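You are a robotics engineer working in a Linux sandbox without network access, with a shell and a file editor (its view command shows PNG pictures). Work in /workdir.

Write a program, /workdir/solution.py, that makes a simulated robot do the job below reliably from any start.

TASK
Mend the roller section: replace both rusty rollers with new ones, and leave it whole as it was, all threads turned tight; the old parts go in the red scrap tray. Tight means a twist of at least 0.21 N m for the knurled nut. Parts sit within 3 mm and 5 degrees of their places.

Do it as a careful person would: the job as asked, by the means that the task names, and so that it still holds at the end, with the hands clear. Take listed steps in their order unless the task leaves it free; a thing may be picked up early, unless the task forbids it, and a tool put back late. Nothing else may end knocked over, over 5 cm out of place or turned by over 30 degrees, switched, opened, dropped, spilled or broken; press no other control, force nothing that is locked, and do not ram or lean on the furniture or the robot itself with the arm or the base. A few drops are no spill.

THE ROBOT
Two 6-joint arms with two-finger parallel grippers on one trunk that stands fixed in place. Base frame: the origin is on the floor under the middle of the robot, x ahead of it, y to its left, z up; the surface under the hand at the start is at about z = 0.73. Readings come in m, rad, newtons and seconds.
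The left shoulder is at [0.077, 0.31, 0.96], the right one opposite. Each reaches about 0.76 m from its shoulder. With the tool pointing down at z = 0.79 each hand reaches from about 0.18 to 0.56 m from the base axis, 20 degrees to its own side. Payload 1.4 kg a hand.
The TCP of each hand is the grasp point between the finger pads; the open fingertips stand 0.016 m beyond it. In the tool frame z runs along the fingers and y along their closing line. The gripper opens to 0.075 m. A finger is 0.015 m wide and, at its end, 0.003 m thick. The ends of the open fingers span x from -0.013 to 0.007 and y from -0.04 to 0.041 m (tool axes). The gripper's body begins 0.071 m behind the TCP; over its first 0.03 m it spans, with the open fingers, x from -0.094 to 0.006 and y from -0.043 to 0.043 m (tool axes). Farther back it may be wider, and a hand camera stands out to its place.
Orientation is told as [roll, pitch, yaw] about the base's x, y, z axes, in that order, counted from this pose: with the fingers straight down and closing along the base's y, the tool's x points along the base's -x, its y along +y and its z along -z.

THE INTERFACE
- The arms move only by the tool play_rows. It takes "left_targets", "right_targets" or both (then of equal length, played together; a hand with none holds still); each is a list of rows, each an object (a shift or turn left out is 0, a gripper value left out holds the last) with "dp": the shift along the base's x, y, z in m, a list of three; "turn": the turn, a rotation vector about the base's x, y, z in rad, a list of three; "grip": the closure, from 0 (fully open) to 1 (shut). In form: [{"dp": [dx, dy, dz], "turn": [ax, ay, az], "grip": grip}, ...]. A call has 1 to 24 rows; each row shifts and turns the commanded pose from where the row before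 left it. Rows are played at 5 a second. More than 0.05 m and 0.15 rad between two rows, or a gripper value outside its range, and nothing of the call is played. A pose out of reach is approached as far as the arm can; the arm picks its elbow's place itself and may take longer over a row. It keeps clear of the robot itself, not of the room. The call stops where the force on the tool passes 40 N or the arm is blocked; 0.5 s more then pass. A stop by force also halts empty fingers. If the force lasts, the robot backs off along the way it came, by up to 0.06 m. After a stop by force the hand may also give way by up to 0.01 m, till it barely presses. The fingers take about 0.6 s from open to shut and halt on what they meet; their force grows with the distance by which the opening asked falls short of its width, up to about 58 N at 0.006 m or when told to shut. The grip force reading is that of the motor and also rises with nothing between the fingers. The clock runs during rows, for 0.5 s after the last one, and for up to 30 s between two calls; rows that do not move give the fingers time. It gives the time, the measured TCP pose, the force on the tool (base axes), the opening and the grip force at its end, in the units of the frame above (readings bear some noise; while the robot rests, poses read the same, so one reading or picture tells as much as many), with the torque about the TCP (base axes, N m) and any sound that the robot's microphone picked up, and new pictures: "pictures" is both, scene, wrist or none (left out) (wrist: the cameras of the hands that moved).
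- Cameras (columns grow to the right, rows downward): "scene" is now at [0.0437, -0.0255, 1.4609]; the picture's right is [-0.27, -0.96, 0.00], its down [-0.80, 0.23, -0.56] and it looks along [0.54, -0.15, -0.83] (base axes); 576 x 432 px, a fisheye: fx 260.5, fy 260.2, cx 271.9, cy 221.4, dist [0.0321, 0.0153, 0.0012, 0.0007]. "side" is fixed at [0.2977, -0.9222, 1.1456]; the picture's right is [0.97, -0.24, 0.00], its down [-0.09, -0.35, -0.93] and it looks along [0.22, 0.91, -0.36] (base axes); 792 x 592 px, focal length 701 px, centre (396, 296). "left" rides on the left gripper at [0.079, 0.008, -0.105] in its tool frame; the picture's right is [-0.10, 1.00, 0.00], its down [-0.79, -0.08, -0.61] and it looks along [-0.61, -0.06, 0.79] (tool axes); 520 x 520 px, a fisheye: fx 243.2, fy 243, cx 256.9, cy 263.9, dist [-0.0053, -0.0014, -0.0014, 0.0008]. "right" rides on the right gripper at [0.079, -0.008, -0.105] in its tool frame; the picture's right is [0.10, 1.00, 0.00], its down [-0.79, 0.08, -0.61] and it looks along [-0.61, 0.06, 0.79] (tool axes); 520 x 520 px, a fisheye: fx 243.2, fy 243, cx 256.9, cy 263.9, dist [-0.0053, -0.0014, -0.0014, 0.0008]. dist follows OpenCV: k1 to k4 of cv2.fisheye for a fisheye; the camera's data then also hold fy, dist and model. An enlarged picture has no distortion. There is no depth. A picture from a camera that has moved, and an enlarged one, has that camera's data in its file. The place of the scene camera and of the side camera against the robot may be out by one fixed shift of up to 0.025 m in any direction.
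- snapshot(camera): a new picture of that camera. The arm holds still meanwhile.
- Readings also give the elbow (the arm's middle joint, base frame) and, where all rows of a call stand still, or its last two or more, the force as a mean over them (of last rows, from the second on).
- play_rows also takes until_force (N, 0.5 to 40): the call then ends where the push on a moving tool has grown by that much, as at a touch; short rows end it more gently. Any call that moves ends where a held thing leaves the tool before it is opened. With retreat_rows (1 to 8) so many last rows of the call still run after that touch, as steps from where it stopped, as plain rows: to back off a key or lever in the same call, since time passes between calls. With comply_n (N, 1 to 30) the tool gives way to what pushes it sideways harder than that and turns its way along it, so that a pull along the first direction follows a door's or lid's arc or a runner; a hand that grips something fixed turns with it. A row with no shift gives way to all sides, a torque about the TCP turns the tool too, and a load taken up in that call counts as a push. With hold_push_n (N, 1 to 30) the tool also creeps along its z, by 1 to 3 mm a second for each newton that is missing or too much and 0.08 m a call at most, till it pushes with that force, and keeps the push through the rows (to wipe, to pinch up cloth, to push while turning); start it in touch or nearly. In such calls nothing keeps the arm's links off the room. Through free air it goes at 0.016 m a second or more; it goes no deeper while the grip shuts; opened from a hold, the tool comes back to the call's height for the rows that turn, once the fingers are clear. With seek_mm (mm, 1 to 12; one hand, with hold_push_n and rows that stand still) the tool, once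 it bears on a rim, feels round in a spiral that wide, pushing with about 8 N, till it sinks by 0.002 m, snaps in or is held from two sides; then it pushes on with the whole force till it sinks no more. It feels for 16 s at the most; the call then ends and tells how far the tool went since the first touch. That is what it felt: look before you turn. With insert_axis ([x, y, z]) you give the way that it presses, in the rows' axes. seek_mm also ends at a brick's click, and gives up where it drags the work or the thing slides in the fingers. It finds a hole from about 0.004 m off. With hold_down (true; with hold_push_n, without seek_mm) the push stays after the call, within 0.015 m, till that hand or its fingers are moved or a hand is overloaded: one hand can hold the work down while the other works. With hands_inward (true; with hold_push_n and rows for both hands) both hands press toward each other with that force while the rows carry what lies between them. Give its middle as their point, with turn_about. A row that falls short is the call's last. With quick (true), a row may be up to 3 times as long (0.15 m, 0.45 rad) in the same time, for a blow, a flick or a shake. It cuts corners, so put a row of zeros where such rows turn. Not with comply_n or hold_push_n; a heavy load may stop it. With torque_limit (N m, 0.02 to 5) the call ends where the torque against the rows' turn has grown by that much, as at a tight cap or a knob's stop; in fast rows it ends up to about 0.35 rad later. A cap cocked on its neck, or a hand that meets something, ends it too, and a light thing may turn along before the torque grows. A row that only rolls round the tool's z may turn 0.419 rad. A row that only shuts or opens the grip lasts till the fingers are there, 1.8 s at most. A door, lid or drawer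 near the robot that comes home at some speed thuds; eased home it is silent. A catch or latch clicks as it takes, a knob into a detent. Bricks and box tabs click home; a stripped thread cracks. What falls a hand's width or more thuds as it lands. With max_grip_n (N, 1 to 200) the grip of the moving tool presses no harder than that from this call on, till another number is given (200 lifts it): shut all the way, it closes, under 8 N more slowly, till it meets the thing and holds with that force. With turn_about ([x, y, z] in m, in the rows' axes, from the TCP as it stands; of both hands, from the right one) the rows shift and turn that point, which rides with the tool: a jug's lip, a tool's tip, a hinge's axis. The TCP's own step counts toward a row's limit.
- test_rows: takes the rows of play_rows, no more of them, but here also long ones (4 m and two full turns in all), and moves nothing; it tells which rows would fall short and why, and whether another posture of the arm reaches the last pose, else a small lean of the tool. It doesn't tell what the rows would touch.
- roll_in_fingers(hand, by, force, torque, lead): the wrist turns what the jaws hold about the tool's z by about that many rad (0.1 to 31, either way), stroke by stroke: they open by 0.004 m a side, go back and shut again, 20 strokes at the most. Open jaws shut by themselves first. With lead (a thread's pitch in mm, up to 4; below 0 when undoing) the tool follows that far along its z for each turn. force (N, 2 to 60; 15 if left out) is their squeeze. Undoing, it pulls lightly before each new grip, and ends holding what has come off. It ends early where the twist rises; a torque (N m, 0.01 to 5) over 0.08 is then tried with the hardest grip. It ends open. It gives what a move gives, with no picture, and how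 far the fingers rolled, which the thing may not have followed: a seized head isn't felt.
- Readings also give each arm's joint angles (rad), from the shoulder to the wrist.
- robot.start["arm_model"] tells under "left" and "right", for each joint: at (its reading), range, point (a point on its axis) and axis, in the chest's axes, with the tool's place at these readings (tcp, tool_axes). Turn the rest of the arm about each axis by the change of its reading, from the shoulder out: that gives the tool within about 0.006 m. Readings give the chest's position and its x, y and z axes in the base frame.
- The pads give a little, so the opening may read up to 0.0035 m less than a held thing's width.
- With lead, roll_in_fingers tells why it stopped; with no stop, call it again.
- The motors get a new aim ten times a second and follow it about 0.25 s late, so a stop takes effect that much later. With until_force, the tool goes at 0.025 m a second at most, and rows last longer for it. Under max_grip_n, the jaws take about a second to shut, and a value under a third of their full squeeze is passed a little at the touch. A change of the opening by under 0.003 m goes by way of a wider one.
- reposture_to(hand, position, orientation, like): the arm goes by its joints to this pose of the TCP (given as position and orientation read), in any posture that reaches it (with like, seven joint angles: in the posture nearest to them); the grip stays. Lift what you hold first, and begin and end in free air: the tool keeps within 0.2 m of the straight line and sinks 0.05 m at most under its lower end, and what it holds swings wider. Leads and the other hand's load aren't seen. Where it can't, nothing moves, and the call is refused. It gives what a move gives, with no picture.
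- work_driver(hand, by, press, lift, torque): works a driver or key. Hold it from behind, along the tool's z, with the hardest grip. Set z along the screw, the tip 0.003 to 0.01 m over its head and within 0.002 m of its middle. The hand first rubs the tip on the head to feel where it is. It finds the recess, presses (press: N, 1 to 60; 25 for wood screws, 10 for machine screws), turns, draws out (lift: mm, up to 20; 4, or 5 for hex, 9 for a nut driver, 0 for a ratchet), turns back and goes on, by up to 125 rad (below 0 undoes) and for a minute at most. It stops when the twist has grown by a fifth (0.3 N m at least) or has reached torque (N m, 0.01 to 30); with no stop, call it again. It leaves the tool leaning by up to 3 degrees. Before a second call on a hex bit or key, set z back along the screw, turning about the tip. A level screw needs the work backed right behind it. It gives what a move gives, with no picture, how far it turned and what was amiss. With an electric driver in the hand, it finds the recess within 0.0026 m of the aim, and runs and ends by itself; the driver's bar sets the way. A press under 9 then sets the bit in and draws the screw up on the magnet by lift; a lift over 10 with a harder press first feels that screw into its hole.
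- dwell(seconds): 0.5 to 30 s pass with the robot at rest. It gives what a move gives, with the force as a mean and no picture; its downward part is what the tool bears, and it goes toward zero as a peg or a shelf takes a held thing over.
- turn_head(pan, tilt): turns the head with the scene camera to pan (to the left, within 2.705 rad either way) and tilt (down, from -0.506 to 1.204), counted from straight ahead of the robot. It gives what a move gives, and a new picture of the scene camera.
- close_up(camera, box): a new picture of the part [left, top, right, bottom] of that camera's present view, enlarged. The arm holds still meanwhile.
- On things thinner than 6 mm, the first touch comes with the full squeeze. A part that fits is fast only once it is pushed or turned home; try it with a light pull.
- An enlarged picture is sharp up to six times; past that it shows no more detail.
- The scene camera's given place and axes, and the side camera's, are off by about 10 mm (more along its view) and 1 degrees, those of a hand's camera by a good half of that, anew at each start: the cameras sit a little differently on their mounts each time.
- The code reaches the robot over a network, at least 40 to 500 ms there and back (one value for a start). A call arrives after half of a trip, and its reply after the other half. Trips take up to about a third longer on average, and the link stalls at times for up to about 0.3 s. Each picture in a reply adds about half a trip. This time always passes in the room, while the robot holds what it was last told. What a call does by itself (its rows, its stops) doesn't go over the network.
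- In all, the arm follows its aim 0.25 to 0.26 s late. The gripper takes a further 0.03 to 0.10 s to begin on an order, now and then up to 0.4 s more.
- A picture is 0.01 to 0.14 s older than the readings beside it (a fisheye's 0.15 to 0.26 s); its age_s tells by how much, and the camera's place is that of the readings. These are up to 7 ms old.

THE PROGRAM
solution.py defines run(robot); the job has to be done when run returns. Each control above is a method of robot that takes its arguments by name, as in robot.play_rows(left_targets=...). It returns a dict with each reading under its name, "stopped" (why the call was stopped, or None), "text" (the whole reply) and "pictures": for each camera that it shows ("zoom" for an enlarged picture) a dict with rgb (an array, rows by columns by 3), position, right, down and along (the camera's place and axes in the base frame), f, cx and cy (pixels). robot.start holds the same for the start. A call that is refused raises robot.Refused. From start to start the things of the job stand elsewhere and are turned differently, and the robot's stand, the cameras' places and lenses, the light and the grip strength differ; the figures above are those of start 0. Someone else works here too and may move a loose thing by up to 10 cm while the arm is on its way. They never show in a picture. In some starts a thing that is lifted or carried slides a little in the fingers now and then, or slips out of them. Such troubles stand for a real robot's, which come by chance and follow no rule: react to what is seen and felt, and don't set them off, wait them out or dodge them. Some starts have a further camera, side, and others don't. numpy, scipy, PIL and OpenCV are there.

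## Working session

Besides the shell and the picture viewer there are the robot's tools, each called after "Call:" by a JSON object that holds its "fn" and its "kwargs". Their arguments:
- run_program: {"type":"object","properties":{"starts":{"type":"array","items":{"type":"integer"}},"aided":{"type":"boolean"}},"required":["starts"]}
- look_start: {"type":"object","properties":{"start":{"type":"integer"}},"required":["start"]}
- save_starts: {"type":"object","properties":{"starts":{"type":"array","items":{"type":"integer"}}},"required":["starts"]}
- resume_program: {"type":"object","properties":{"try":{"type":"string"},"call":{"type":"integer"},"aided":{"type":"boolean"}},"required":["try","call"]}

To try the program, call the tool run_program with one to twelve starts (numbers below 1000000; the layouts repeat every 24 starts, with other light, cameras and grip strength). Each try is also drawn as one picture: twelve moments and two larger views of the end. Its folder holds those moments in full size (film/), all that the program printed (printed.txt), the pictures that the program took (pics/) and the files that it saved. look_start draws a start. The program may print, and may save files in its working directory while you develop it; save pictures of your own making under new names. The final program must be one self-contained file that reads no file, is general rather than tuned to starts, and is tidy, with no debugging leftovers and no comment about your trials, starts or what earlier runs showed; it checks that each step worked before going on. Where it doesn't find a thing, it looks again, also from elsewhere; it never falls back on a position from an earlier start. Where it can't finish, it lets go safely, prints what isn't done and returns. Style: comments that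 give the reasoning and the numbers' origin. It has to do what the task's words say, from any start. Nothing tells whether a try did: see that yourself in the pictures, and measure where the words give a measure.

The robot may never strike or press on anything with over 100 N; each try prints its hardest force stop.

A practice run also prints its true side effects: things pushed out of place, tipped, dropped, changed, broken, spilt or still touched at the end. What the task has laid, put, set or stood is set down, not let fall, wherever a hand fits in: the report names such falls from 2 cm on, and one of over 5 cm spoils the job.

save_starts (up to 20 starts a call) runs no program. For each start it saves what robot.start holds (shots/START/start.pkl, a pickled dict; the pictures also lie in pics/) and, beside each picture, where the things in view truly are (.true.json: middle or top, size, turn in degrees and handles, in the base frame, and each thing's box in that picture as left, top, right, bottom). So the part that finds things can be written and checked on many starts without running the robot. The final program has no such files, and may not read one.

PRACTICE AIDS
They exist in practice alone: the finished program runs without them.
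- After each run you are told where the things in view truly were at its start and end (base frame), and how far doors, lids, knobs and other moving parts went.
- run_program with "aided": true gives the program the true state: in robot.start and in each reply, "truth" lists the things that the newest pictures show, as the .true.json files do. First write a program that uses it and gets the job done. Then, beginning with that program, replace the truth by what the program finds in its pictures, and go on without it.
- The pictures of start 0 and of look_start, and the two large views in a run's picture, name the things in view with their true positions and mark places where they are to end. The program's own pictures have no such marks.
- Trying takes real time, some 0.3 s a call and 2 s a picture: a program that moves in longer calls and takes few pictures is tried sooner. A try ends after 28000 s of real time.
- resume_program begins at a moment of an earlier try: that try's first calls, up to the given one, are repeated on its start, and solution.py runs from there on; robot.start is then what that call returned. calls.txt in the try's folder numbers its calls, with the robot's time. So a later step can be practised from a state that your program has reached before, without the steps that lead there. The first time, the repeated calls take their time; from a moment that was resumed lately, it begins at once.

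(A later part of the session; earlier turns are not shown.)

```bash
cd /workdir; cat src/p40_arm.py; cat src/p00_head.py; cat dev/mk.sh; cat dev/e12.py; cat dev/e11.py
```

```text
class Calibration:
    """Where a hand and its camera truly are, given the motors' angles: a Kalman filter over the joints' offsets,
    their sag under gravity and their slack, the camera's seat on its mount, the arm's place against the work,
    and a small rest that holds only near the last posture seen."""

    OFFSET, SAG, SLACK, MOUNT, BASE, REST = (slice(6 * i, 6 * i + 6) for i in range(6))
    REST_SIZE = np.r_[[0.001] * 3, [0.002] * 3]

    def __init__(self, chain, mount):
        self.chain, self.mount = chain, mount
        self.x = np.zeros(36)
        self.x[self.SLACK] = (0.0025, 0.0005, 0.0005, 0.001, 0.002, 0.0015)
        # Doubts in m and rad, sized so that the hand may be some millimetres and degrees off, as it is said to be.
        self.P = np.diag(np.r_[0.02, 0.02, 0.02, 0.03, 0.03, 0.03,
                               0, 0.002, 0.002, 0.008, 0.008, 0,
                               0.001, 0.0005, 0.0005, 0.001, 0.001, 0.001,
                               0.007, 0.005, 0.007, 0.006, 0.006, 0.008,
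                               0.013, 0.013, 0.002, 0.003, 0.003, 0.013, self.REST_SIZE] ** 2)
        self.seen_at = chain.at
        self.load = 0.0

    def gravity(self, q):
        """Rough joint torques (N m) from the weights of the links and the load; only their run matters."""
        T, J, points = self.chain.forward(q)
        places = np.array([points[0], points[1:3].mean(0), points[2:4].mean(0), points[4], points[5],
                           apply(T, (-0.044, 0, -0.1))])
        weights = np.array([0, 14, 10, 4.5, 4, 7])[:, None]
        moment = np.cumsum((weights * places)[::-1], 0)[::-1] - np.cumsum(weights[::-1], 0)[::-1] * points
        return (np.cross(moment, -Z) * J[3:].T).sum(1) - self.load * J[2]

    def fading(self, q):
        return np.exp(-np.linalg.norm(q - self.seen_at) / 0.8)

    def joint_error(self, q, side):
        return self.x[self.OFFSET] + self.x[self.SAG] * self.gravity(q) - self.x[self.SLACK] * side

    def base(self):
        return moved(np.eye(4), self.x[self.BASE], self.chain.base)

    def tool(self, q, side=0):
        """`side` tells for each joint which way (-1 to 1) its motor has taken up the slack."""
        T = self.base() @ self.chain.forward(q + self.joint_error(q, side))[0]
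        return moved(T, self.x[self.REST] * self.fading(q))

    def postures(self, poses):
        """Motor angles for many true poses at once, good to some mrad."""
        return self.chain.backward(inv(self.base()) @ poses) - self.joint_error(self.seen_at, 0)

    def angles(self, T):
        """The motor angles, with the slack centred, that put the tool at the true pose T."""
        asked = T
        for _ in range(2):
            asked = T @ inv(self.tool(self.postures(asked[None])[0])) @ asked
        return self.postures(asked[None])[0]

    def camera_seat(self):
        return moved(self.mount, self.x[self.MOUNT])

    def slopes(self, q, side):
        """How the camera's twist about its own centre depends on the filter's state."""
        T = self.tool(q, side)
        eye = apply(T, self.camera_seat()[:3, 3])

        def carried(pivot):
            A = np.eye(6)
            A[:3, 3:] = np.cross(np.eye(3), eye - pivot).T
            return A

        J = carried(T[:3, 3]) @ self.chain.forward(q)[1]
        return np.hstack([J, J * self.gravity(q), -J * side, np.kron(np.eye(2), T[:3, :3]),
                          carried(self.chain.base), carried(T[:3, 3])])

    def arrive(self, q):
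        keep = np.ones(36)
        keep[self.REST] = self.fading(q)
        self.x, self.P = self.x * keep, self.P * np.outer(keep, keep)
        self.P[self.REST, self.REST] += np.diag(self.REST_SIZE ** 2) * (1.05 - keep[-1] ** 2)
        self.seen_at = q

    def doubt(self, q, side):
        H = self.slopes(q, side)
        return H @ self.P @ H.T

    def update(self, H, error, noise):
        gain = self.P @ H.T @ np.linalg.inv(H @ self.P @ H.T + noise)
        self.x = self.x + gain @ error
        self.P = self.P - gain @ H @ self.P
        self.P = (self.P + self.P.T) / 2


class Setback(Exception):
    """A step went wrong in a way that a new try may mend."""


def miss(A, B, span):
    """How far apart two poses put points that lie up to `span` from their origin."""
    twist = between(A, B)
    return np.hypot(np.linalg.norm(twist[:3]), span * np.linalg.norm(twist[3:]))


def eased(path):
    """The way through these postures, with rows added where the heavy joints would start or stop so sharply that
    they overshoot and stick there. Their step may change by 0.012 rad from row to row."""
    steps = np.repeat(np.abs(np.diff(path, axis=0) * (1, 1, 0.5, 0, 0, 0)).max(1), 4)
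    gone = np.cumsum(steps / 4) - steps / 8
    speed = np.sqrt(np.min(np.r_[0, steps, 0] ** 2 + 0.024 * np.abs(gone[:, None] - np.r_[0, gone, steps.sum() / 4]), 1))
    time = np.r_[0, np.cumsum(np.maximum(1, steps / (speed + 1e-9)) / 4)]
    marks = np.interp(np.linspace(0, time[-1], 1 + round(time[-1]))[1:], time, np.arange(len(time)) / 4)
    return list(np.column_stack([np.interp(marks, np.arange(len(path)), joint) for joint in np.transpose(path)]))


class Arm:
    """One arm, moved in true poses. Each joint follows its aim only once that leads by a dead band, and its link
    follows the motor only once the slack is taken up; both are added to the aim in the direction of travel."""

    # For each joint: a step too small to count as travel (rad), how much later than the big joints it follows (s),
    # and its stiffness (N m per rad), taken from the lag under a known load.
    STILL = np.array([0.001, 0.002, 0.002, 0.003, 0.003, 0.003])
    LATE = np.array([0, 0, 0, 0.12, 0.12, 0.12])
    STIFFNESS = np.array([80, 80, 80, 10, 10, 10])
    # Dead bands toward smaller and toward larger angles, fitted to the lag in free air: rad without load, and rad
    # for each N m that the joint bears.
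    BAND = np.array([[-7, -4.3, -11, -8, -11.5, -11.5], [6.7, 8.6, 9, 6, 11.5, 11.5]]) / 1000
    BAND_GROWTH = np.array([[0, -2.6, -0.4, -3.2, -16, 0], [0, 1.33, 0.4, 3.1, 16, 0]]) / 1000

    def __init__(self, robot, name):
        self.robot, self.name = robot, name
        start = robot.start
        self.chain = Chain(start["arm_model"][name], pose(start["chest position"], np.transpose(start["chest axes"])))
        self.q, self.side = self.chain.at, np.zeros(6)
        self.held, self.grasp, self.aim, self.shunned = None, None, None, []
        self.squeeze = FULL_SQUEEZE
        self.read(start)
        self.cal = Calibration(self.chain, inv(self.chain.forward(self.q)[0]) @ View(start["pictures"][name]).T)
        self.sent = self.chain.forward(self.q)[0]
        self.lead = self.BAND.copy()

    def read(self, reply):
        self.reply = reply
        axes = Rotation.from_euler("xyz", reply[self.name + "_orientation"]).as_matrix() @ DOWN
        angles = np.array(reply[self.name + "_joint angles"])[self.chain.used]
        # The pose is read to more digits than the angles, so it is used to refine them.
        near, J, _ = self.chain.forward(angles)
        JW = J.T * np.array([1, 1, 1, 0.04, 0.04, 0.04])
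        off = between(near, pose(reply[self.name + "_position"], axes))
        self.arrive(angles + np.linalg.solve(JW @ J + 0.001 * np.eye(6), JW @ off), self.q, self.side)
        self.width = reply[self.name + "_grip_width"]

    def arrive(self, q, start, side):
        """The motors are at q, where they went straight from `start` with their slack taken up to `side`."""
        self.q, self.side = q, np.clip(side + (q - start) / 0.003, -1, 1)
        if self.held:
            self.held.T = self.tool @ self.grasp

    @property
    def tool(self):
        return self.cal.tool(self.q, self.side)

    @property
    def posture(self):
        """Where the links are, as motor angles with the slack centred; an aim there keeps the arm as it is."""
        return self.q - np.abs(self.cal.x[Calibration.SLACK]) * self.side

    def body(self):
        return Body(hand_solids(self.width), self.tool)

    def carry(self, thing):
        """From now on this thing, or none, moves with the hand."""
        self.held = thing
        self.grasp = None if thing is None else inv(self.tool) @ thing.T
        self.cal.load = 0.0 if thing is None else thing.kind.grip.weight

    def play(self, aims, width, quick):
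        """Sends joint aims, one for each row, as steps of the tool's pose. The robot takes rows to four decimals,
        so it is the rounded steps that are added up to know its commanded pose."""
        if self.sent is None:
            self.resume()
        rows, longest = [], np.array([0.049, 0.148]) * (3 if quick else 1)
        for aim in aims:
            T = self.chain.forward(aim)[0]
            parts = 1 + int((np.linalg.norm(between(self.sent, T).reshape(2, 3), axis=1) / longest).max())
            for left in range(parts, 0, -1):
                step = (between(self.sent, T) / left).round(4)
                self.sent = moved(self.sent, step)
                rows.append({"dp": step[:3].tolist(), "turn": step[3:].tolist()})
                if width is not None:
                    rows[-1]["grip"] = float(1 - width / FULL_OPENING)
        # The arm stops between calls, so a long way is cut early rather than near its end.
        for end in range(len(rows), 0, -24)[::-1]:
            targets = {self.name + "_targets": rows[max(0, end - 24):end]}
            self.read(self.robot.play_rows(**targets, quick=quick, max_grip_n=self.squeeze))
            if self.reply["stopped"] or any("out of reach" in key for key in self.reply):
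                self.sent = None
                raise Setback(self.reply["stopped"] or f"the {self.name} arm fell short")

    def resume(self):
        """After rows were cut short, sets the commanded pose anew to where the arm is."""
        self.rest()
        q = np.clip(self.q + self.sag(self.q), *self.chain.limits)
        T, like = self.chain.forward(q)[0], np.zeros(7)
        like[self.chain.used] = q
        position, angles = T[:3, 3].round(4), Rotation.from_matrix(T[:3, :3] @ DOWN).as_euler("xyz").round(4)
        self.read(self.robot.reposture_to(hand=self.name, position=position.tolist(), orientation=angles.tolist(),
                                          like=like.tolist()))
        self.sent = pose(position, Rotation.from_euler("xyz", angles).as_matrix() @ DOWN)

    def rest(self):
        """Waits for steady readings; they swing for a moment when the hand strains against something fixed."""
        for _ in range(4):
            before = self.tool
            self.read(self.robot.dwell(seconds=0.5))
            if miss(before, self.tool, 0.03) < 0.001:
                break

    def sag(self, q, push=0.0):
        """What the aims need to bear the load, less a downward push (N) that the tool is to give."""
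        return (self.cal.load - push) * self.chain.forward(q)[1][2] / self.STIFFNESS

    def follow(self, postures, rest=3, width=None, free=True, push=0.0, quick=False):
        """Drags the links through postures, one for each row, and rests for some rows. In free air, how far the
        joints that moved to the last then trail their aims corrects their dead bands."""
        slack = np.abs(self.cal.x[Calibration.SLACK])
        aims, way = [], np.zeros(6)
        start, turned_at, side = self.q, self.q, self.side
        mark = before = self.posture
        postures = eased([before] + postures)
        for q in postures + postures[-1:] * rest:
            moving = np.abs(q - mark) > self.STILL
            turns = moving & (np.sign(q - mark) == -way)
            turned_at, side = np.where(turns, mark + slack * way, turned_at), np.where(turns, way, side)
            way, mark = np.where(moving, np.sign(q - mark), way), np.where(moving, q, mark)
            low, high = self.lead + self.BAND_GROWTH * np.abs(self.cal.gravity(q))
            lead = (low + high) / 2 + way * (high - low) / 2
            aim = q + self.sag(q, push) + lead + way * slack + self.LATE * (q - before) / 0.2
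            aims.append(np.clip(aim, *self.chain.limits))
            before = q
        self.play(aims, width, quick)
        self.arrive(self.q, turned_at, side)
        if free and rest > 2:
            off = aims[-1] - self.q - self.sag(self.q) - lead
            slid = (np.abs(postures[-1] - ([start] + postures)[-4:][0]) > 0.008) & (way != 0)
            self.lead[(way > 0).astype(int), np.arange(6)] += 0.3 * slid * np.clip(off, -0.01, 0.01)

    def line(self, A, B, speed):
        """Postures on the straight way from pose A to pose B, one for each row of 0.2 s."""
        twist = between(A, B)
        count = 1 + int(max(np.linalg.norm(twist[:3]) / (0.2 * speed), np.linalg.norm(twist[3:]) / 0.1))
        return [self.cal.angles(moved(A, twist * (i + 1) / count)) for i in range(count)]

    def glide(self, T, speed, **options):
        self.follow(self.line(self.tool, T, speed), **options)

    def run_up(self, q):
        """A short way down to posture q on which every joint moves enough to slide evenly instead of jumping."""
        J = self.chain.forward(q)[1]
        back = np.linalg.solve(J.T @ J + 1e-4 * np.eye(6), J.T @ np.r_[0, 0, 0.008, 0, 0, 0])
        back[[0, 4, 5]] = 1e-6 * np.array([1, -np.sign(J[:3, 0] @ J[:3, 4]), 1])
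        back = np.sign(back) * np.clip(np.abs(back), (0.009, 0.02, 0.02, 0.02, 0.02, 0.02), 0.05)
        return [q + share * back for share in (1, 1, 1, 2 / 3, 1 / 3, 0)]

    def settle(self, T, within, span, tries=3):
        """Comes down to T again and again until the tool is there."""
        for _ in range(tries):
            if miss(self.tool, T, span) < within:
                break
            self.follow(self.run_up(self.cal.angles(T)))

    def set_width(self, width, rest=2):
        """Moves the fingers while the aim is drawn back to where the arm is, so that nothing springs or presses."""
        self.follow([self.posture], rest, width, free=False)

    def press(self, squeeze):
        """Shuts the fingers with at most this force (N); with a limit they take a second longer."""
        self.squeeze = squeeze
        self.set_width(0.0, 2 if squeeze == FULL_SQUEEZE else 9)

    def look(self):
        """A picture from this hand, placed where the camera is believed to be."""
        view = View(self.robot.snapshot(camera=self.name)["pictures"][self.name])
        self.place(view)
        return view

    def place(self, view):
        view.T = self.tool @ self.cal.camera_seat()
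        if self.held:
            self.held.T = self.tool @ self.grasp

    def learn_mount(self, view):
        """The fingers show where the camera sits against them; False if they were not found."""
        view.T = self.cal.camera_seat()
        tips = np.array([0, 0, 0.005])
        motion, share, _ = fit(view, [Body(hand_solids(self.width), np.eye(4))], [], view.T[:3, 3], spread(0.006, 0.3))
        if share > 0.6:
            H = np.zeros((3, 36))
            H[:, Calibration.MOUNT] = np.hstack([np.eye(3), np.cross(np.eye(3), tips - view.T[:3, 3]).T])
            self.cal.update(H, apply(inv(motion), tips) - tips, np.diag([0.0005, 0.0003, 0.0005]) ** 2)
        self.place(view)
        return share > 0.6

    def learn_pose(self, view, known, others):
        """Corrects the calibration by the edges of bodies whose places are known; False if they were not found."""
        cal = self.cal
        cal.arrive(self.q)
        self.place(view)
        loose = 4 * cal.doubt(self.q, self.side) + spread(0.0015, 0.4) ** 2
        motion, share, information = fit(view, known, [self.body(), *others], view.T[:3, 3], np.linalg.cholesky(loose))
        if share < 0.4:
            return False
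        # The fit's own prior is taken out again, lest the filter count it as something seen.
        noise = np.linalg.inv(information + np.linalg.inv(spread(0.03, 10) ** 2))
        error = noise @ (information + np.linalg.inv(loose)) @ between(view.T, inv(motion) @ view.T)
        cal.update(cal.slopes(self.q, self.side), error, noise + spread(0.0001, 0.03) ** 2)
        self.place(view)
        return True
"""Mends the roller section: nuts off, guide bars off, the rusty rollers into the scrap tray, new ones in, bars back,
nuts tight.

The arms are soft and their readings are millimetres and degrees off, so the section's fixed frame serves as the
yardstick: each picture from a hand is matched to models of the parts, which corrects both the arm's calibration and
the parts' places. The last millimetre is found by touch. Lengths are in m, angles in rad unless said otherwise.
"""
#!/bin/bash
# mk.sh 'json cfg' [extra files] : dev build ; mk.sh final : clean build
cd /workdir; parts=$(for p in p10_geom p20_fit p15_parts p17_grip p25_find p30_kin p40_arm p50_plan p55_nut p58_bench p60_job; do echo src/$p.py; done)
if [ "$1" = final ]; then cat src/p00_head.py $parts > solution.py; else echo "${1:-{\}}" > dev/cfg.json; shift; cat $parts dev/x_pick.py dev/x_tail.py "$@" | sed -e 's/^            if height < top - margin:$/            DAB(arm, thing, aim, drift, landed, height, ledge)\n&/' > solution.py; fi
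python3 -c "compile(open('solution.py').read(),'s','exec')"; date

# trials: bar on pins, on its side, next to the rail; roller next to the rail; far bar with a leaning hand
class I: sq=200
Job.squeeze_for=lambda s,t: I.sq if t.kind is BAR and np.linalg.norm(t.T[:2,3]-t.home[:2,3])<0.008 else 200
@hook(Job,'rake')
def _(f,s,t):
    o=[raking(a,t,s.bodies(t)) for a in s.arms]; c,A,B=min(o,key=lambda x:x[0])
    P(' RAKE',t.kind.name,inF(t.T),'cost %.1f'%c,'tip',(apply(inv(s.frame.T)@A,(0,0,0.016))*1e3).round(0),'z',(A[:3,2]@s.frame.T[:3,:3]).round(2),terr(t))
    g=Arm.glide; zs=[]
    def spy(a,*x,**k): g(a,*x,**k); zs.append('%s F%s'%((apply(inv(s.frame.T)@a.tool,(0,0,0.016))*1e3).round(0),np.round(a.reply[a.name+'_contact_force'])))
    Arm.glide=spy
    try: f(s,t)
    finally: Arm.glide=g; P('   ',*zs)
_wl=work_loose
def work_loose(arm):
    A=arm.tool; n=S.n; _wl(arm); P(' LOOSE sq',arm.squeeze,'lean %.0f'%np.degrees(A[2,1]),'calls',S.n-n,mm(between(A,arm.tool)).round(1),'w %.1f'%(arm.width*1e3))
def tr(job,t):
    if S.F is None: return ''
    c=[x for x in S.truth if x['name']==TN[t.kind.name] and 'centre' in x]
    if not c: return ''
    x=min(c,key=lambda x:np.linalg.norm(t.T[:3,3]-x['centre'])); return '%s yaw %.1f tilt %s'%((apply(inv(S.F),x['centre'])*1e3).round(1),np.degrees(wrap(np.radians(x['yaw'])-heading(S.F[:3,0]),np.pi)),x.get('tilt'))
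def pick(job,thing,goals):
    job.search(thing)
    for _ in range(4):
        if job.holder(thing) is None:
            arm,T,stops,costs=job.plan(thing,goals,np.zeros(len(goals)))
            if job.reach(arm,thing,T): job.seize(arm,thing)
    return job.holder(thing)
def drop(job,thing,rng):
    r=thing.kind.grip.size/2; gap=rng.uniform(0.001,0.009); v=rng.choice([-1,1])*rng.uniform(0.035,0.06)
    goal=job.frame.T@pose((-(0.101+r+gap),v,0.066+r),rot(Z*np.radians(90+rng.uniform(-1,1))))
    if goal[:3,0]@thing.T[:3,0]<0: goal=goal@turned(Z*np.pi)
    arm=pick(job,thing,goal[None]); G=variants(thing.kind.grip,goal[None],np.zeros(1)); c=strain(arm,G[0]@inv(arm.grasp),thing.kind.grip,job.bodies(thing),G[1])
    if not np.isfinite(c.min()): raise GiveUp('cannot drop')
    T=G[0][c.argmin()]@inv(arm.grasp); job.go(arm,T); job.check_grasp(arm); arm.settle(T,0.002,0.1)
    arm.set_width(thing.kind.grip.opening); job.write_off(arm); arm.glide(raised(arm.tool,0.03),0.05); job.look(arm); P('DROPPED',thing.kind.name,tr(job,thing))
def tip(job,bar):
    def goals(t):
        p,c=(e[:100] for e in job.places(t,0.03,30)); return np.vstack([raised(p,0.013)@turned(X*r) for r in (-1.15,1.15)]),np.tile(c,2)
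    for _ in range(3):
        G=goals(bar); arm=pick(job,bar,G[0])
        if job.lower(arm,*variants(BAR_GRIP,*G)): break
        job.lower(arm,*variants(BAR_GRIP,*job.places(bar,0.03,30))); job.let_go(arm,BAR_GRIP)
    job.let_go(arm,BAR_GRIP); bar.lost=True; job.search(bar); P('TIPPED',tr(job,bar))
def pins(job,bar,rng):
    arm=pick(job,bar,bar.home[None]); goal=feel_in(arm,bar.home) if job.go(arm,raised(bar.home,0.042)@inv(arm.grasp)) is None and job.check_grasp(arm) else None
    goal=raised(goal,0.016)@turned(Z*np.radians(rng.choice([-1,1])*rng.uniform(0.8,2.2)))
    arm.glide(goal@inv(arm.grasp),0.02,free=False); arm.glide(raised(goal,-0.008)@inv(arm.grasp),0.02,free=False,push=2); job.let_go(arm,BAR_GRIP)
    job.locate(job.look(arm),bar); P('PINS',tr(job,bar),'misfit %.2f'%misfit(bar))
    for sw in (0.0,0.6):
        job.locate(job.look_at(bar.T[:3,3],sw),bar); P('PINS',tr(job,bar),'misfit %.2f'%misfit(bar))
def extra(job):
    rng=np.random.default_rng(int(abs(job.frame.T[0,3])*1e7)); far=job.frame.T[0,3]>0.52 and abs(job.frame.T[1,3])<0.25
    k=int(far); nut=job.all_of(NUT)[k]; bar=job.all_of(BAR)[k]; n=7
    P('STEP 7 nut'); job.attempt(job.take_off,nut); job.reserved={}
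    kinds=['far']*6 if far else list(rng.permutation(['pins','tip','drop','tipdrop','roller']))
    for i,kind in enumerate(kinds):
        n+=1; P('STEP',n,kind); thing=bar; t0=S.t
        try:
            if kind=='far': I.sq=(200,40)[i%2]; job.attempt(pick,job,bar,bar.home[None])
            if kind=='pins': job.attempt(pins,job,bar,rng)
            if 'tip' in kind: job.attempt(tip,job,bar)
            if 'drop' in kind: job.attempt(drop,job,bar,rng); bar.tipped=False
            if kind=='roller': thing=job.spares[0]; job.attempt(drop,job,thing,rng)
        except GiveUp as e: P('RESULT',kind,'setup failed',e)
        P('MEND')
        try:
            if thing is bar: job.attempt(job.seat,bar); job.look(job.out[0])
            else: job.attempt(job.move,thing,job.places,lambda t:job.on_mat(t) and clearance(t.T[None],ROLLER_GRIP.balls,[job.frame],0.1)[0]>0.06)
            P('RESULT',kind,'ok',tr(job,thing),'%.0f s'%(S.t-t0))
        except GiveUp as e:
            P('RESULT',kind,'GIVEUP',e,tr(job,thing))
            if thing is bar: return


# fault injector: lets go of what is carried at random moments
class I: rng=None; step=None; count=0; on=True
@hook(Arm,'play')
def _(f,s,aims,width,quick):
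    job=S.job
    if job is None or not s.held or width is not None or not I.on: return f(s,aims,width,quick)
    if I.rng is None: I.rng=np.random.default_rng(int(abs(job.frame.T[0,3])*1e7)); I.nuts=I.rng.random()<CFG.get('nuts',0.25)
    p=CFG.get('rate',200); p=(2.5/p if I.nuts else 0) if s.held.kind is NUT else (0 if I.nuts else 1/p)
    hit=np.flatnonzero(I.rng.random(len(aims))<p)
    if not len(hit) or I.step is s.held: return f(s,aims,width,quick)
    k=hit[0]; t=s.held; I.step=t
    f(s,aims[:k+1],None,quick); P('INJECT',t.kind.name,inF(t.T),'row',k,'of',len(aims))
    f(s,[aims[k]]*2,min(0.075,t.kind.grip.size+0.02),quick); job.write_off(s); s.sent=None
    raise Setback('injected slip')
CFG=json.load(open('/workdir/dev/cfg.json'))
_steps=Job.steps
def steps(s):
    for i,x in enumerate(_steps(s)):
        if i==7 and s.frame.T[0,3]>0.52 and abs(s.frame.T[1,3])<0.25 and CFG.get('far'): I.on=False; far_trials(s); return
        if i==17 and I.rng is not None and not I.nuts: return
        yield x
Job.steps=steps
def far_trials(job):
    nut=job.all_of(NUT)[1]; bar=job.all_of(BAR)[1]; P('STEP 7 x')
    job.attempt(job.take_off, nut)
    arm=job.arms[0]; n='right'; bar.seated=False
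    def tool(pitch,roll,up):
        best=None
        for yaw in (0,180):
            for s in (-1,1):
                T=raised(bar.home,up)@turned(X*np.radians(roll*s))@hold(pitch,0.003-pitch/8000,0,yaw); q=arm.cal.postures(T[None])[0]
                if best is None or arm.chain.room(q).min()>best[0]: best=arm.chain.room(q).min(),T,s
        return best
    def show(tag,T0):
        r=arm.reply; d=between(T0,arm.tool); return '%s x%.0f z%.1f w%.1f F%.0f,%.0f'%(tag,d[0]*1e3,d[2]*1e3,arm.width*1e3,r[n+'_contact_force'][0],r[n+'_contact_force'][2])
    trials=[(15,4,0),(15,0,5),(15,4,5),(25,4,5),(9,3,4),(25,8,0),(200,4,6),(40,6,6),(12,6,3)]
    trials=[trials[i] for i in np.random.default_rng(int(job.frame.T[0,3]*1e7)).permutation(len(trials))]
    for sq,bias,amp in trials:
        o=[]
        try:
            P('STEP 8 trial'); room,T,s=tool(44,18,0.001); arm.aim=T; out=job.frame.T[:3,0]
            job.go(arm,T@BACK,0.036); arm.carry(None); v=job.look(arm); bar.T=bar.home; job.locate(v,bar)
            arm.settle(T@BACK,0.004,0.03); arm.glide(T,0.04); arm.settle(T,0.0015,0.03)
            o=[show('at',T)]; arm.press(sq); o.append(show('shut',T)); A=arm.tool; arm.carry(bar)
            h=0
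            for stage in range(4):
                ps=[]
                for k in range(16):
                    h=min(h+0.001,0.05); ps.append(arm.cal.angles(pose(h*Z+out*1e-3*(bias+amp*(1,1,-1,-1)[k%4]))@A))
                arm.follow(ps,1,free=False); o.append(show('up',T))
                if arm.tool[2,3]-A[2,3]>0.034: break
            arm.rest(); arm.carry(bar); job.look(arm); tr=[t for t in S.truth if t['name']=='guide bar' and t['centre'][0]>0.6]
            P('TRIAL',sq,bias,amp,'room %.2f'%room,' | '.join(o),[(t['centre'][2],t['yaw'],t.get('tilt')) for t in tr])
            if arm.tool[2,3]-A[2,3]>0.03:
                bar.T=arm.tool@inv(A)@bar.home; arm.carry(bar); arm.glide(raised(A,0.045),0.03,free=False); arm.press(200); job.check_grasp(arm)
                P('STEP 9 seat'); job.attempt(job.seat,bar); bar.seated=False
            else:
                arm.carry(None); arm.glide(A,0.02,free=False,rest=2); arm.squeeze=200; arm.set_width(0.036); arm.glide(T@BACK,0.05)
        except Setback as e:
            P('TRIAL',sq,bias,amp,'FAIL',' | '.join(o)); arm.carry(None); bar.lost=False; job.recover()
```

```bash
cd /workdir; sed -n 60,237p src/p10_geom.py; cat dev/x_pick.py; cat dev/x_tail.py
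```

```text
    return (angle + period / 2) % period - period / 2


def heading(v):
    return np.arctan2(v[1], v[0])


def tool_axes(yaw, lean=0.0):
    """The tool pointing down, leant so that its tip is ahead of the wrist, then turned about the vertical."""
    return rot(Z * yaw) @ rot(-Y * lean) @ DOWN


class View:
    """A picture with its lens. T places the camera in the base frame."""

    def __init__(self, picture):
        self.rgb = np.asarray(picture["rgb"], np.float32)
        axes = np.column_stack([picture[k] for k in ("right", "down", "along")])
        self.T = pose(picture["position"], Rotation.from_matrix(axes).as_matrix())
        self.f = np.array([picture["f"], picture.get("fy", picture["f"])], float)
        self.c = np.array([picture["cx"], picture["cy"]], float)
        self.dist = np.asarray(picture["dist"], float) if picture.get("model") == "fisheye" else None

    def bend(self, angle):
        a2 = angle * angle
        k = self.dist
        return angle * (1 + a2 * (k[0] + a2 * (k[1] + a2 * (k[2] + a2 * k[3]))))

    def project(self, points):
        p = (np.asarray(points) - self.T[:3, 3]) @ self.T[:3, :3]
        if self.dist is None:
            return p[..., :2] / np.maximum(p[..., 2:], 1e-6) * self.f + self.c
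        r = np.maximum(np.hypot(p[..., 0], p[..., 1]), 1e-9)
        return p[..., :2] * (self.bend(np.arctan2(r, p[..., 2])) / r)[..., None] * self.f + self.c

    def rays(self, pixels):
        m = (np.asarray(pixels, float) - self.c) / self.f
        if self.dist is None:
            return unit(np.concatenate([m, np.ones_like(m[..., :1])], -1)) @ self.T[:3, :3].T
        r = np.maximum(np.linalg.norm(m, axis=-1, keepdims=True), 1e-9)
        angle = r.copy()
        for _ in range(6):
            angle *= r / self.bend(angle)
        return np.concatenate([m / r * np.sin(angle), np.cos(angle)], -1) @ self.T[:3, :3].T

    def on_level(self, pixels, z):
        d = self.rays(pixels)
        return self.T[:3, 3] + d * ((z - self.T[2, 3]) / d[..., 2:])

    def shows(self, pixels, margin=3):
        h, w = self.rgb.shape[:2]
        u, v = pixels[..., 0], pixels[..., 1]
        inside = (u > margin) & (u < w - 1 - margin) & (v > margin) & (v < h - 1 - margin)
        if self.dist is not None:
            # The picture's round border lies about half its width from the centre.
            inside &= np.linalg.norm(pixels - self.c, axis=-1) < 0.505 * w - margin
        return inside

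    def sample(self, pixels, image=None):
        """Colours at an n x m x 2 array of places."""
        return cv2.remap(self.rgb if image is None else image, pixels.astype(np.float32), None, cv2.INTER_LINEAR,
                         borderMode=cv2.BORDER_REPLICATE)


class Block:
    """A convex solid, given by its corners."""

    def __init__(self, corners, stuff, traced=True):
        self.corners = np.asarray(corners, float)
        self.stuff, self.traced = stuff, traced
        planes = ConvexHull(self.corners).equations
        self.planes = planes[np.unique(planes.round(5), axis=0, return_index=True)[1]]
        on = np.abs(self.corners @ self.planes[:, :3].T + self.planes[:, 3]) < 1e-6
        self.edges = [(i, j, on[i] & on[j]) for i in range(len(on)) for j in range(i) if (on[i] & on[j]).sum() > 1]

    def hit(self, eye, rays):
        height = self.planes[:, :3] @ eye + self.planes[:, 3]
        slope = rays @ self.planes[:, :3].T
        t = -height / np.where(np.abs(slope) < 1e-12, 1e-12, slope)
        enter = np.where(slope < 0, t, -np.inf).max(1)
        leave = np.where(slope < 0, np.inf, t).min(1)
        return np.where((enter < leave) & (enter > 0), enter, np.inf)

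    def distance(self, points):
        """Never more than the true distance, and below zero inside."""
        return (points @ self.planes[:, :3].T + self.planes[:, 3]).max(1)

    def outline(self, eye, pitch):
        """Pieces of the edges that face the eye, as (points, tangents), one point for each `pitch` radians."""
        facing = self.planes[:, :3] @ eye + self.planes[:, 3] > 0
        return [stretch(self.corners[i], self.corners[j], eye, pitch) for i, j, faces in self.edges
                if (faces & facing).any()]


class Drum:
    """A round solid from a to b."""

    def __init__(self, a, b, radius, stuff, traced=True):
        self.a, self.b, self.radius = np.asarray(a, float), np.asarray(b, float), radius
        self.stuff, self.traced = stuff, traced
        self.length = np.linalg.norm(self.b - self.a)
        self.axis = (self.b - self.a) / self.length
        self.corners = np.array([end + side * radius * np.sqrt(1 - self.axis ** 2)
                                 for end in (self.a, self.b) for side in (-1, 1)])

    def distance(self, points):
        along = (points - self.a) @ self.axis
        across = np.linalg.norm(points - self.a - along[:, None] * self.axis, axis=1) - self.radius
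        beyond = np.abs(along - self.length / 2) - self.length / 2
        return np.where((across > 0) & (beyond > 0), np.hypot(across, beyond), np.maximum(across, beyond))

    def hit(self, eye, rays):
        e = eye - self.a
        e_along, r_along = e @ self.axis, rays @ self.axis
        e_across, r_across = e - e_along * self.axis, rays - r_along[:, None] * self.axis
        a = np.maximum((r_across ** 2).sum(1), 1e-12)
        b = r_across @ e_across
        square = b * b - a * (e_across @ e_across - self.radius ** 2)
        root = np.sqrt(np.maximum(square, 0))
        r_along = np.where(np.abs(r_along) < 1e-12, 1e-12, r_along)
        t0, t1 = -e_along / r_along, (self.length - e_along) / r_along
        enter = np.maximum((-b - root) / a, np.minimum(t0, t1))
        leave = np.minimum((-b + root) / a, np.maximum(t0, t1))
        return np.where((square > 0) & (enter < leave) & (enter > 0), enter, np.inf)

    def outline(self, eye, pitch):
        e = eye - self.a
        across = e - (e @ self.axis) * self.axis
        e1 = unit(across + 1e-9)
        e2 = np.cross(self.axis, e1)
        pieces = []
        for end in (self.a, self.b):
            count = int(np.clip(2 * np.pi * self.radius / np.linalg.norm(eye - end) / pitch, 12, 160))
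            angle = (np.arange(count)[:, None] + 0.5) * 2 * np.pi / count
            pieces.append((end + self.radius * (np.cos(angle) * e1 + np.sin(angle) * e2),
                           np.cos(angle) * e2 - np.sin(angle) * e1))
        cos = self.radius / max(np.linalg.norm(across), 1e-9)
        if cos < 1 and self.length > 0.001:
            for side in (-1, 1):
                out = self.radius * (cos * e1 + side * np.sqrt(1 - cos * cos) * e2)
                pieces.append(stretch(self.a + out, self.b + out, eye, pitch))
        return pieces


def stretch(a, b, eye, pitch):
    angle = np.arccos(np.clip(unit(a - eye) @ unit(b - eye), -1, 1))
    count = max(1, int(angle / pitch))
    share = (np.arange(count)[:, None] + 0.5) / count
    return a + share * (b - a), np.tile(unit(b - a), (count, 1))


def box(xs, ys, zs, stuff, traced=True):
    return Block([(x, y, z) for x in xs for y in ys for z in zs], stuff, traced)


class Body:
    """Solids that move as one; T places them in the base frame."""

    def __init__(self, solids, T):
        self.solids, self.T = solids, T
        corners = np.vstack([solid.corners for solid in solids])
        self.low, self.high = corners.min(0), corners.max(0)

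    def at(self, T):
        return Body(self.solids, T)


def clearance(poses, balls, bodies, horizon=0.03):
    """For each pose, the least gap between the balls (x, y, z, radius) that it carries and the bodies."""
    points = (np.einsum("nij,bj->nbi", poses[:, :3, :3], balls[:, :3]) + poses[:, None, :3, 3]).reshape(-1, 3)
    radii = np.tile(balls[:, 3], len(poses))
    gaps = np.full(len(points), horizon)
    for body in bodies:
        local = apply(inv(body.T), points)
        near = np.flatnonzero(np.maximum(body.low - local, local - body.high).max(1) < radii + horizon)
        for solid in body.solids if len(near) else ():
            gaps[near] = np.minimum(gaps[near], solid.distance(local[near]) - radii[near])
    return gaps.reshape(len(poses), len(balls)).min(1)


import pickle, io, os, time, json, traceback
np.set_printoptions(precision=2,suppress=True,linewidth=200)
def mm(t): return np.r_[t[:3]*1e3,np.degrees(t[3:])]
_G=globals()
_NAMED={id(v):k for k,v in list(_G.items()) if isinstance(v,(Kind,Grip)) or v is ROOM}
_NAMED.update({id(v.solids):k+'.solids' for k,v in list(_G.items()) if isinstance(v,Kind)})
class Pk(pickle.Pickler):
    light=False
    def persistent_id(s,o):
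        if isinstance(o,type) and _G.get(o.__name__) is o and o.__module__==Job.__module__: return o.__name__
        if id(o) in _NAMED: return _NAMED[id(o)]
        if type(o).__name__=='Spy': return 'ROBOT'
        if s.light and isinstance(o,(Mat,View)): return 'None'
class Un(pickle.Unpickler):
    robot=None
    def persistent_load(s,k): return s.robot if k=='ROBOT' else eval(k,_G)
def dumps(o,light=True):
    f=io.BytesIO(); p=Pk(f,4); p.light=light; p.dump(o); return f.getvalue()
def loads(b,robot=None):
    u=Un(io.BytesIO(b)); u.robot=robot; return u.load()
def stream(path):
    with open(path,'rb') as f:
        while True:
            try: yield pickle.load(f)
            except (EOFError,pickle.UnpicklingError): return


OUT=open('out.txt','w'); CALLS=open('calls.pkl','wb'); STATES=open('states.pkl','wb')
class S: shares=[]; n=0; t=0; job=None; truth=[]; F=None; tag=''; cpu=time.process_time(); last={}
def P(*a): print('[%d %.0f]'%(S.n,S.t),*a,file=OUT); OUT.flush()
class Spy:
    def __init__(s,r): s._r=r; s.start=r.start; s.Refused=r.Refused
    def __getattr__(s,name):
        def f(**k):
            r=getattr(s._r,name)(**k); S.n+=1; S.t=r.get('time',S.t)
            if r.get('truth'): S.truth=r['truth']
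            if 'left_position' in r: S.last=r
            pickle.dump(dict(n=S.n,name=name,tag=S.tag,args=k,r={a:b for a,b in r.items() if a!='pictures'},pics={c:{a:(b if a!='rgb' else cv2.imencode('.png',b)[1]) for a,b in p.items()} for c,p in r.get('pictures',{}).items()}),CALLS); CALLS.flush()
            odd=[a for a in r if a not in s.start and 'allow a turn' not in a and 'of its own' not in a and a not in ('taken','stops so far') and a not in('stopped','truth','pictures','text') and 'mean' not in a]
            if r.get('stopped') or odd: P('   !',(r.get('stopped') or '')[:130],[(a,r[a]) for a in odd])
            return r
        return f
def state(what,**k): pickle.dump(dict(n=S.n,what=what,job=dumps(S.job),**k),STATES); STATES.flush()
TN={'nut':'knurled nut','bar':'guide bar','rusty roller':'rusty roller','new roller':'steel roller','scrap tray':'red scrap tray','cradle':'roller cradle'}
def inF(T):
    A=inv(S.job.frame.T)@T; return np.r_[A[:3,3]*1e3,np.degrees(wrap(heading(A[:3,0]),np.pi)),np.degrees(np.arcsin(A[2,0]))].round(1)
def terr(thing):
    if S.F is None:
        b=[t for t in S.truth if t['name']=='guide bar']
        if len(b)==2 and all(t.seated for t in S.job.all_of(BAR)):
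            c=np.mean([t['centre'] for t in b],0); F=pose((c[0],c[1],0.73),rot(Z*np.radians(b[0]['yaw']+90)))
            S.F=F if F[:3,0]@S.job.frame.T[:3,0]>0 else F@turned(Z*np.pi)
        if S.F is None: return ''
    T=S.F@inv(S.job.frame.T)@thing.T
    c=[t for t in S.truth if t['name']==TN[thing.kind.name] and 'centre' in t]
    if not c: return ''
    t=min(c,key=lambda t:np.linalg.norm(T[:3,3]-t['centre']))
    return 'err %s yaw %.1f tilt(true) %.1f'%(((T[:3,3]-t['centre'])@S.F[:3,:3]*1e3).round(1),np.degrees(wrap(heading(T[:3,0])-np.radians(t['yaw']+90),np.pi)) if thing.kind is not NUT else 0,t.get('tilt',0))
def hook(cls,name):
    def deco(g):
        f=getattr(cls,name); h=lambda *a,**k:g(f,*a,**k); h.__name__=name; setattr(cls,name,h)
    return deco
_fit=fit
def fit(*a,**k):
    r=_fit(*a,**k); S.share=r[1]; S.shares.append(r[1]); return r
@hook(Bench,'look')
def _(f,s,arm,*a,**k):
    state('look',arm=arm.name); T=arm.tool; v=f(s,arm,*a,**k)
    P('  look',arm.name[0],'placed %.2f'%S.share if v.placed else 'unplaced %.2f'%S.share,mm(between(T,arm.tool)).round(1)); return v
@hook(Bench,'locate')
def _(f,s,view,t):
    T=t.T; S.shares=[]; r=f(s,view,t); P('  locate',t.kind.name,'/'.join('%.0f'%(100*x) for x in S.shares),inF(t.T),'moved',mm(between(T,t.T)).round(1),terr(t)); state('located',arm=s.out[0].name); return r
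@hook(Bench,'changes')
def _(f,s,*a):
    b=[t.T for t in s.things]; r=f(s,*a)
    for T,t in zip(b,s.things):
        if T is not t.T: P('  CHANGE',t.kind.name,inF(T),'->',inF(t.T),terr(t))
    return r
@hook(Bench,'check_grasp')
def _(f,s,arm,*a,**k):
    g=arm.grasp; S.shares=[]; r=f(s,arm,*a,**k); P('  grasp',arm.held.kind.name,'/'.join('%.0f'%(100*x) for x in S.shares[2:]),'w %.1f'%(arm.width*1e3),inF(arm.held.T),'slid',mm(between(g,arm.grasp)).round(1),terr(arm.held)); state('grasp',arm=arm.name); return r
@hook(Bench,'survey')
def _(f,s):
    f(s); P(' frame',s.frame.T[:3,3]*1e3,np.degrees(heading(s.frame.T[:3,0])).round(1),'leaflet',[inF(b.T) for b in s.fixtures[2:]])
    for t in s.things:
        if not t.seated: P('  ',t.kind.name,'LOST' if t.lost else inF(t.T),terr(t))
@hook(Bench,'search')
def _(f,s,t):
    if t.lost: P(' SEARCH',t.kind.name); f(s,t); P(' found',inF(t.T),terr(t))
@hook(Job,'plan')
def _(f,s,thing,goals,costs):
    r=f(s,thing,goals,costs); H=inv(thing.T)@r[1]
    P(' plan %s[%s off%.0f p%.0f t%.0f%s]'%(thing.kind.name,r[0].name[0],H[0,3]*1e3,np.degrees(np.arcsin(r[1][:3,2]@thing.T[:3,0])),np.degrees(np.arcsin(r[1][2,1])),'' if r[2] is goals else ' VIA')); return r
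@hook(Job,'reach')
def _(f,s,arm,thing,T):
    b=thing.T; r=f(s,arm,thing,T)
    P(' reach',r,mm(between(thing.T@inv(b)@T,arm.tool)).round(1) if r else ''); return r
@hook(Job,'lower')
def _(f,s,arm,*a,**k):
    t=arm.held; r='failed'
    try: r=f(s,arm,*a,**k); return r
    finally: P(' lower',r,inF(t.T),'F',arm.reply[arm.name+'_contact_force'])
@hook(Job,'wrench')
def _(f,s,*a):
    w=f(s,*a); P(' turn[%s lean%.0f win%.0f]'%(w.arm.name[0],np.degrees(np.arccos(-w.grasp[2,2])),np.degrees(w.last-w.first))); return w
@hook(Wrench,'stroke')
def _(f,s,*a,**k):
    r=f(s,*a,**k); n=s.arm.name; rp=s.arm.reply
    P('  stroke','%.2f'%s.turns,'w %.1f'%(s.arm.width*1e3),'G',rp[n+'_gripper_force'],'Tz',rp[n+'_torque'][2],'F',rp[n+'_contact_force'],'at',(((s.arm.tool@inv(s.grasp))[:3,3]-s.nut.home[:3,3])*1e3).round(1)); return r
@hook(Setback,'__init__')
def _(f,s,*a):
    if 'torque' not in a[0]: P('SETBACK',a[0][:90])
    return f(s,*a)
@hook(Wrench,'comes_off')
def _(f,s):
    z=s.arm.tool[2,3]; g=s.arm.glide; zs=[]
    def spy(*a,**k): g(*a,**k); zs.append((round((s.arm.tool[2,3]-z)*1e3,1),s.arm.reply[s.arm.name+'_contact_force'][2]))
    s.arm.glide=spy
    try: r=f(s)
    finally: del s.arm.glide
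    P('  pull',r,*['%.1f mm %.0f N;'%q for q in zs]); return r
def run(robot):
    r=Spy(robot); first=0; S.truth=robot.start.get('truth',[])
    cfg=json.load(open('/workdir/dev/cfg.json'))
    if robot.start.get('time',1)==0 and 'arm_model' in robot.start and not cfg.get('resume') and not cfg.get('state'): job=Job(r)
    elif cfg.get('state'):
        run_,n,what=cfg['state']; job=loads([s for s in stream(f'/workdir/runs/{run_}/states.pkl') if s['n']==n and s['what']==what][-1]['job'],r); S.n=n; first=99
        S.F=[c for c in stream(f'/workdir/runs/{run_}/check.pkl')][-1]['F']; job.mat=loads(open(f'/workdir/runs/{run_}/mat.pkl','rb').read())
        for a in job.arms:
            if not hasattr(a,'sent'):
                a.sent=a.chain.forward(a.chain.at)[0]; a.lead=np.array([-1,1])[:,None]*np.array([0.0055,0.022,0.013,0.014,0.014,0.01])
                for c in stream(f'/workdir/runs/{run_}/calls.pkl'):
                    if c['n']<=n and c['name']=='play_rows':
                        for x in c['args'].get(a.name+'_targets',[]): a.sent=moved(a.sent,np.r_[x['dp'],x['turn']].round(4))
    else:
        run_,first=cfg['resume']; c=[c for c in stream(f'/workdir/runs/{run_}/check.pkl') if c['step']==first][0]
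        job=loads(c['job'],r); S.n,S.t,S.F=c['n'],c['t'],c['F']
        if job.mat is None and first>0: job.mat=loads(open(f'/workdir/runs/{run_}/mat.pkl','rb').read())
    S.job=job; CK=open('check.pkl','wb')
    try:
        for i,(task,*step) in enumerate(job.steps()):
            if i<first: continue
            if i>=cfg.get('until',99): break
            if job.mat and not os.path.exists('mat.pkl'):
                v,job.mat.views=job.mat.views,None; open('mat.pkl','wb').write(dumps(job.mat,False)); job.mat.views=v
            pickle.dump(dict(step=i,n=S.n,t=S.t,F=S.F,job=dumps(job)),CK); CK.flush()
            S.tag=task; P('STEP',i,step[0].__name__,*[a.kind.name for a in step[1:] if isinstance(a,Thing)],'cpu %.0f'%(time.process_time()-S.cpu))
            job.attempt(*step)
        if 'extra' in _G: extra(job)
        P('DONE')
    except GiveUp as e: P('GIVEUP',task,e); print('GIVEUP',task,e); job.abandon()
    except Exception: P(traceback.format_exc()); print('EXC')
def DAB(arm,thing,aim,drift,landed,height,ledge):
    k=(1e3,1e3,57.3); P('   dab %.0f'%(ledge*1e3),'aim',(aim*k).round(1),'drift',(drift*k).round(1),'at',(landed*k).round(1),'h %.1f'%(height*1e3),'tilt %.1f'%np.degrees(thing.T[2,0]),'F',arm.reply[arm.name+'_contact_force'])
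@hook(Job,'jiggle')
def _(f,s,arm,T):
    P(' JIGGLE from',inF(arm.held.T)); g=arm.glide; ys=[]
    def spy(*a,**k): g(*a,**k); ys.append(mm(between(T,arm.tool))[[0,2]].round(0).tolist())
    arm.glide=spy
    try: f(s,arm,T)
    finally: del arm.glide
    P('  ',*ys)
```

```bash
cd /workdir; cat dev/f.sh dev/s.sh; grep -n "blocked" runs/029_start100/out.txt | head -5; tail -32 runs/029_start100/out.txt | cut -c1-220; nproc
```

```text
f () 
{ 
    awk -v a="STEP $2 " -v b="STEP $(($2+1)) " 'index($0,a){p=1} index($0,b){p=0} p' runs/$1/out.txt | grep -v -e 'look . placed' | sed -e 's/drift/d/' -e 's/tilt(true)/t/' -e 's/  */ /g' -e 's/\[ /[/g' -e 's/^\[\([0-9]*\) [0-9]*\]/\1/' | cut -c1-${W:-125}
}
#!/bin/bash
# setbacks of a batch
for r in /workdir/runs/$1_*; do echo "== ${r##*start}: $(awk '/STEP/{s=$4} /SETBACK|CHANGE|GIVEUP|Traceback/{n=substr($1,2); $1="";$2=""; t=substr($0,3,70); sub(/SETBACK (the )?/,"",t); if($3=="CHANGE")t="CHANGE "$4; t=substr(t,1,42); if(t==l)printf "+"; else printf " | s%s@%s %s",s,n,t; l=t}' $r/out.txt)"; done
73:[156 518]    ! stopped in row 24 (right hand): the arm was blocked; the commanded pose is now the measured one [('stopped in row 24 (right hand)', 'the arm was blocked; the commanded pose is now the measured one')]
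74:[156 518] SETBACK stopped in row 24 (right hand): the arm was blocked; the commanded pose is now the measure
75:[159 522]    ! stopped (right hand): the arm was blocked; the commanded pose is now the measured one [('stopped (right hand)', 'the arm was blocked; the commanded pose is now the measured one')]
76:[160 522]    ! stopped (right hand): the arm was blocked; the commanded pose is now the measured one [('stopped (right hand)', 'the arm was blocked; the commanded pose is now the measured one')]
77:[161 524]    ! stopped (right hand): the arm was blocked; the commanded pose is now the measured one [('stopped (right hand)', 'the arm was blocked; the commanded pose is now the measured one')]
[204 560]    ! stopped (right hand): the arm was blocked (hand on something outside); the commanded pose is now the measured one [('stopped (right hand)', 'the arm was blocked (hand on something outside); the commanded p
[205 560]    ! stopped (right hand): the arm was blocked (hand on something outside); the commanded pose is now the measured one [('stopped (right hand)', 'the arm was blocked (hand on something outside); the commanded p
[206 561]    ! stopped (right hand): the arm was blocked (hand on something outside); the commanded pose is now the measured one [('stopped (right hand)', 'the arm was blocked (hand on something outside); the commanded p
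[207 562]    ! stopped in row 1 (right hand): the arm was blocked (hand on something outside); the commanded pose is now the measured one [('stopped in row 1 (right hand)', 'the arm was blocked (hand on something outside
[207 562] SETBACK stopped in row 1 (right hand): the arm was blocked (hand on something outside); the comman
[208 563]    ! stopped (right hand): the arm was blocked (hand on something outside); the commanded pose is now the measured one [('stopped (right hand)', 'the arm was blocked (hand on something outside); the commanded p
[209 563]    ! stopped (right hand): the arm was blocked (hand on something outside); the commanded pose is now the measured one [('stopped (right hand)', 'the arm was blocked (hand on something outside); the commanded p
[210 564]    ! stopped (right hand): the arm was blocked (hand on something outside); the commanded pose is now the measured one [('stopped (right hand)', 'the arm was blocked (hand on something outside); the commanded p
[211 565]    ! stopped in row 1 (right hand): the arm was blocked (hand on something outside); the commanded pose is now the measured one [('stopped in row 1 (right hand)', 'the arm was blocked (hand on something outside
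[211 565] SETBACK stopped in row 1 (right hand): the arm was blocked (hand on something outside); the comman
[212 566]    ! stopped (right hand): the arm was blocked (hand on something outside); the commanded pose is now the measured one [('stopped (right hand)', 'the arm was blocked (hand on something outside); the commanded p
[213 566]    ! stopped (right hand): the arm was blocked (hand on something outside); the commanded pose is now the measured one [('stopped (right hand)', 'the arm was blocked (hand on something outside); the commanded p
[214 567]    ! stopped (right hand): the arm was blocked (hand on something outside); the commanded pose is now the measured one [('stopped (right hand)', 'the arm was blocked (hand on something outside); the commanded p
[215 568]    ! stopped in row 1 (right hand): the arm was blocked (hand on something outside); the commanded pose is now the measured one [('stopped in row 1 (right hand)', 'the arm was blocked (hand on something outside
[215 568] SETBACK stopped in row 1 (right hand): the arm was blocked (hand on something outside); the comman
[216 568]    ! stopped (right hand): the arm was blocked (hand on something outside); the commanded pose is now the measured one [('stopped (right hand)', 'the arm was blocked (hand on something outside); the commanded p
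[217 569]    ! stopped (right hand): the arm was blocked (hand on something outside); the commanded pose is now the measured one [('stopped (right hand)', 'the arm was blocked (hand on something outside); the commanded p
[218 570]    ! stopped (right hand): the arm was blocked (hand on something outside); the commanded pose is now the measured one [('stopped (right hand)', 'the arm was blocked (hand on something outside); the commanded p
[219 572]    ! stopped in row 1 (right hand): the arm was blocked (hand on something outside); the commanded pose is now the measured one [('stopped in row 1 (right hand)', 'the arm was blocked (hand on something outside
[219 572] SETBACK stopped in row 1 (right hand): the arm was blocked (hand on something outside); the comman
[220 572]    ! stopped (right hand): the arm was blocked (hand on something outside); the commanded pose is now the measured one [('stopped (right hand)', 'the arm was blocked (hand on something outside); the commanded p
[221 573]    ! stopped (right hand): the arm was blocked (hand on something outside); the commanded pose is now the measured one [('stopped (right hand)', 'the arm was blocked (hand on something outside); the commanded p
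[222 574]    ! stopped (right hand): the arm was blocked (hand on something outside); the commanded pose is now the measured one [('stopped (right hand)', 'the arm was blocked (hand on something outside); the commanded p
[223 574]    ! stopped in row 1 (right hand): the arm was blocked (hand on something outside); the commanded pose is now the measured one [('stopped in row 1 (right hand)', 'the arm was blocked (hand on something outside
[223 574] SETBACK stopped in row 1 (right hand): the arm was blocked (hand on something outside); the comman
[224 575]    ! stopped (right hand): the arm was blocked (hand on something outside); the commanded pose is now the measured one [('stopped (right hand)', 'the arm was blocked (hand on something outside); the commanded p
[225 576]    ! stopped (right hand): the arm was blocked (hand on something outside); the commanded pose is now the measured one [('stopped (right hand)', 'the arm was blocked (hand on something outside); the commanded p
[226 576]    ! stopped (right hand): the arm was blocked (hand on something outside); the commanded pose is now the measured one [('stopped (right hand)', 'the arm was blocked (hand on something outside); the commanded p
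[227 578]    ! stopped in row 1 (right hand): the arm was blocked (hand on something outside); the commanded pose is now the measured one [('stopped in row 1 (right hand)', 'the arm was blocked (hand on something outside
[227 578] SETBACK stopped in row 1 (right hand): the arm was blocked (hand on something outside); the comman
[227 578] RESULT far GIVEUP stopped in row 1 (right hand): the arm was blocked (hand on something outside); the commanded pose is now the measured one [93.  0. 59.] yaw -90.0 tilt 0
[227 578] DONE
2
```

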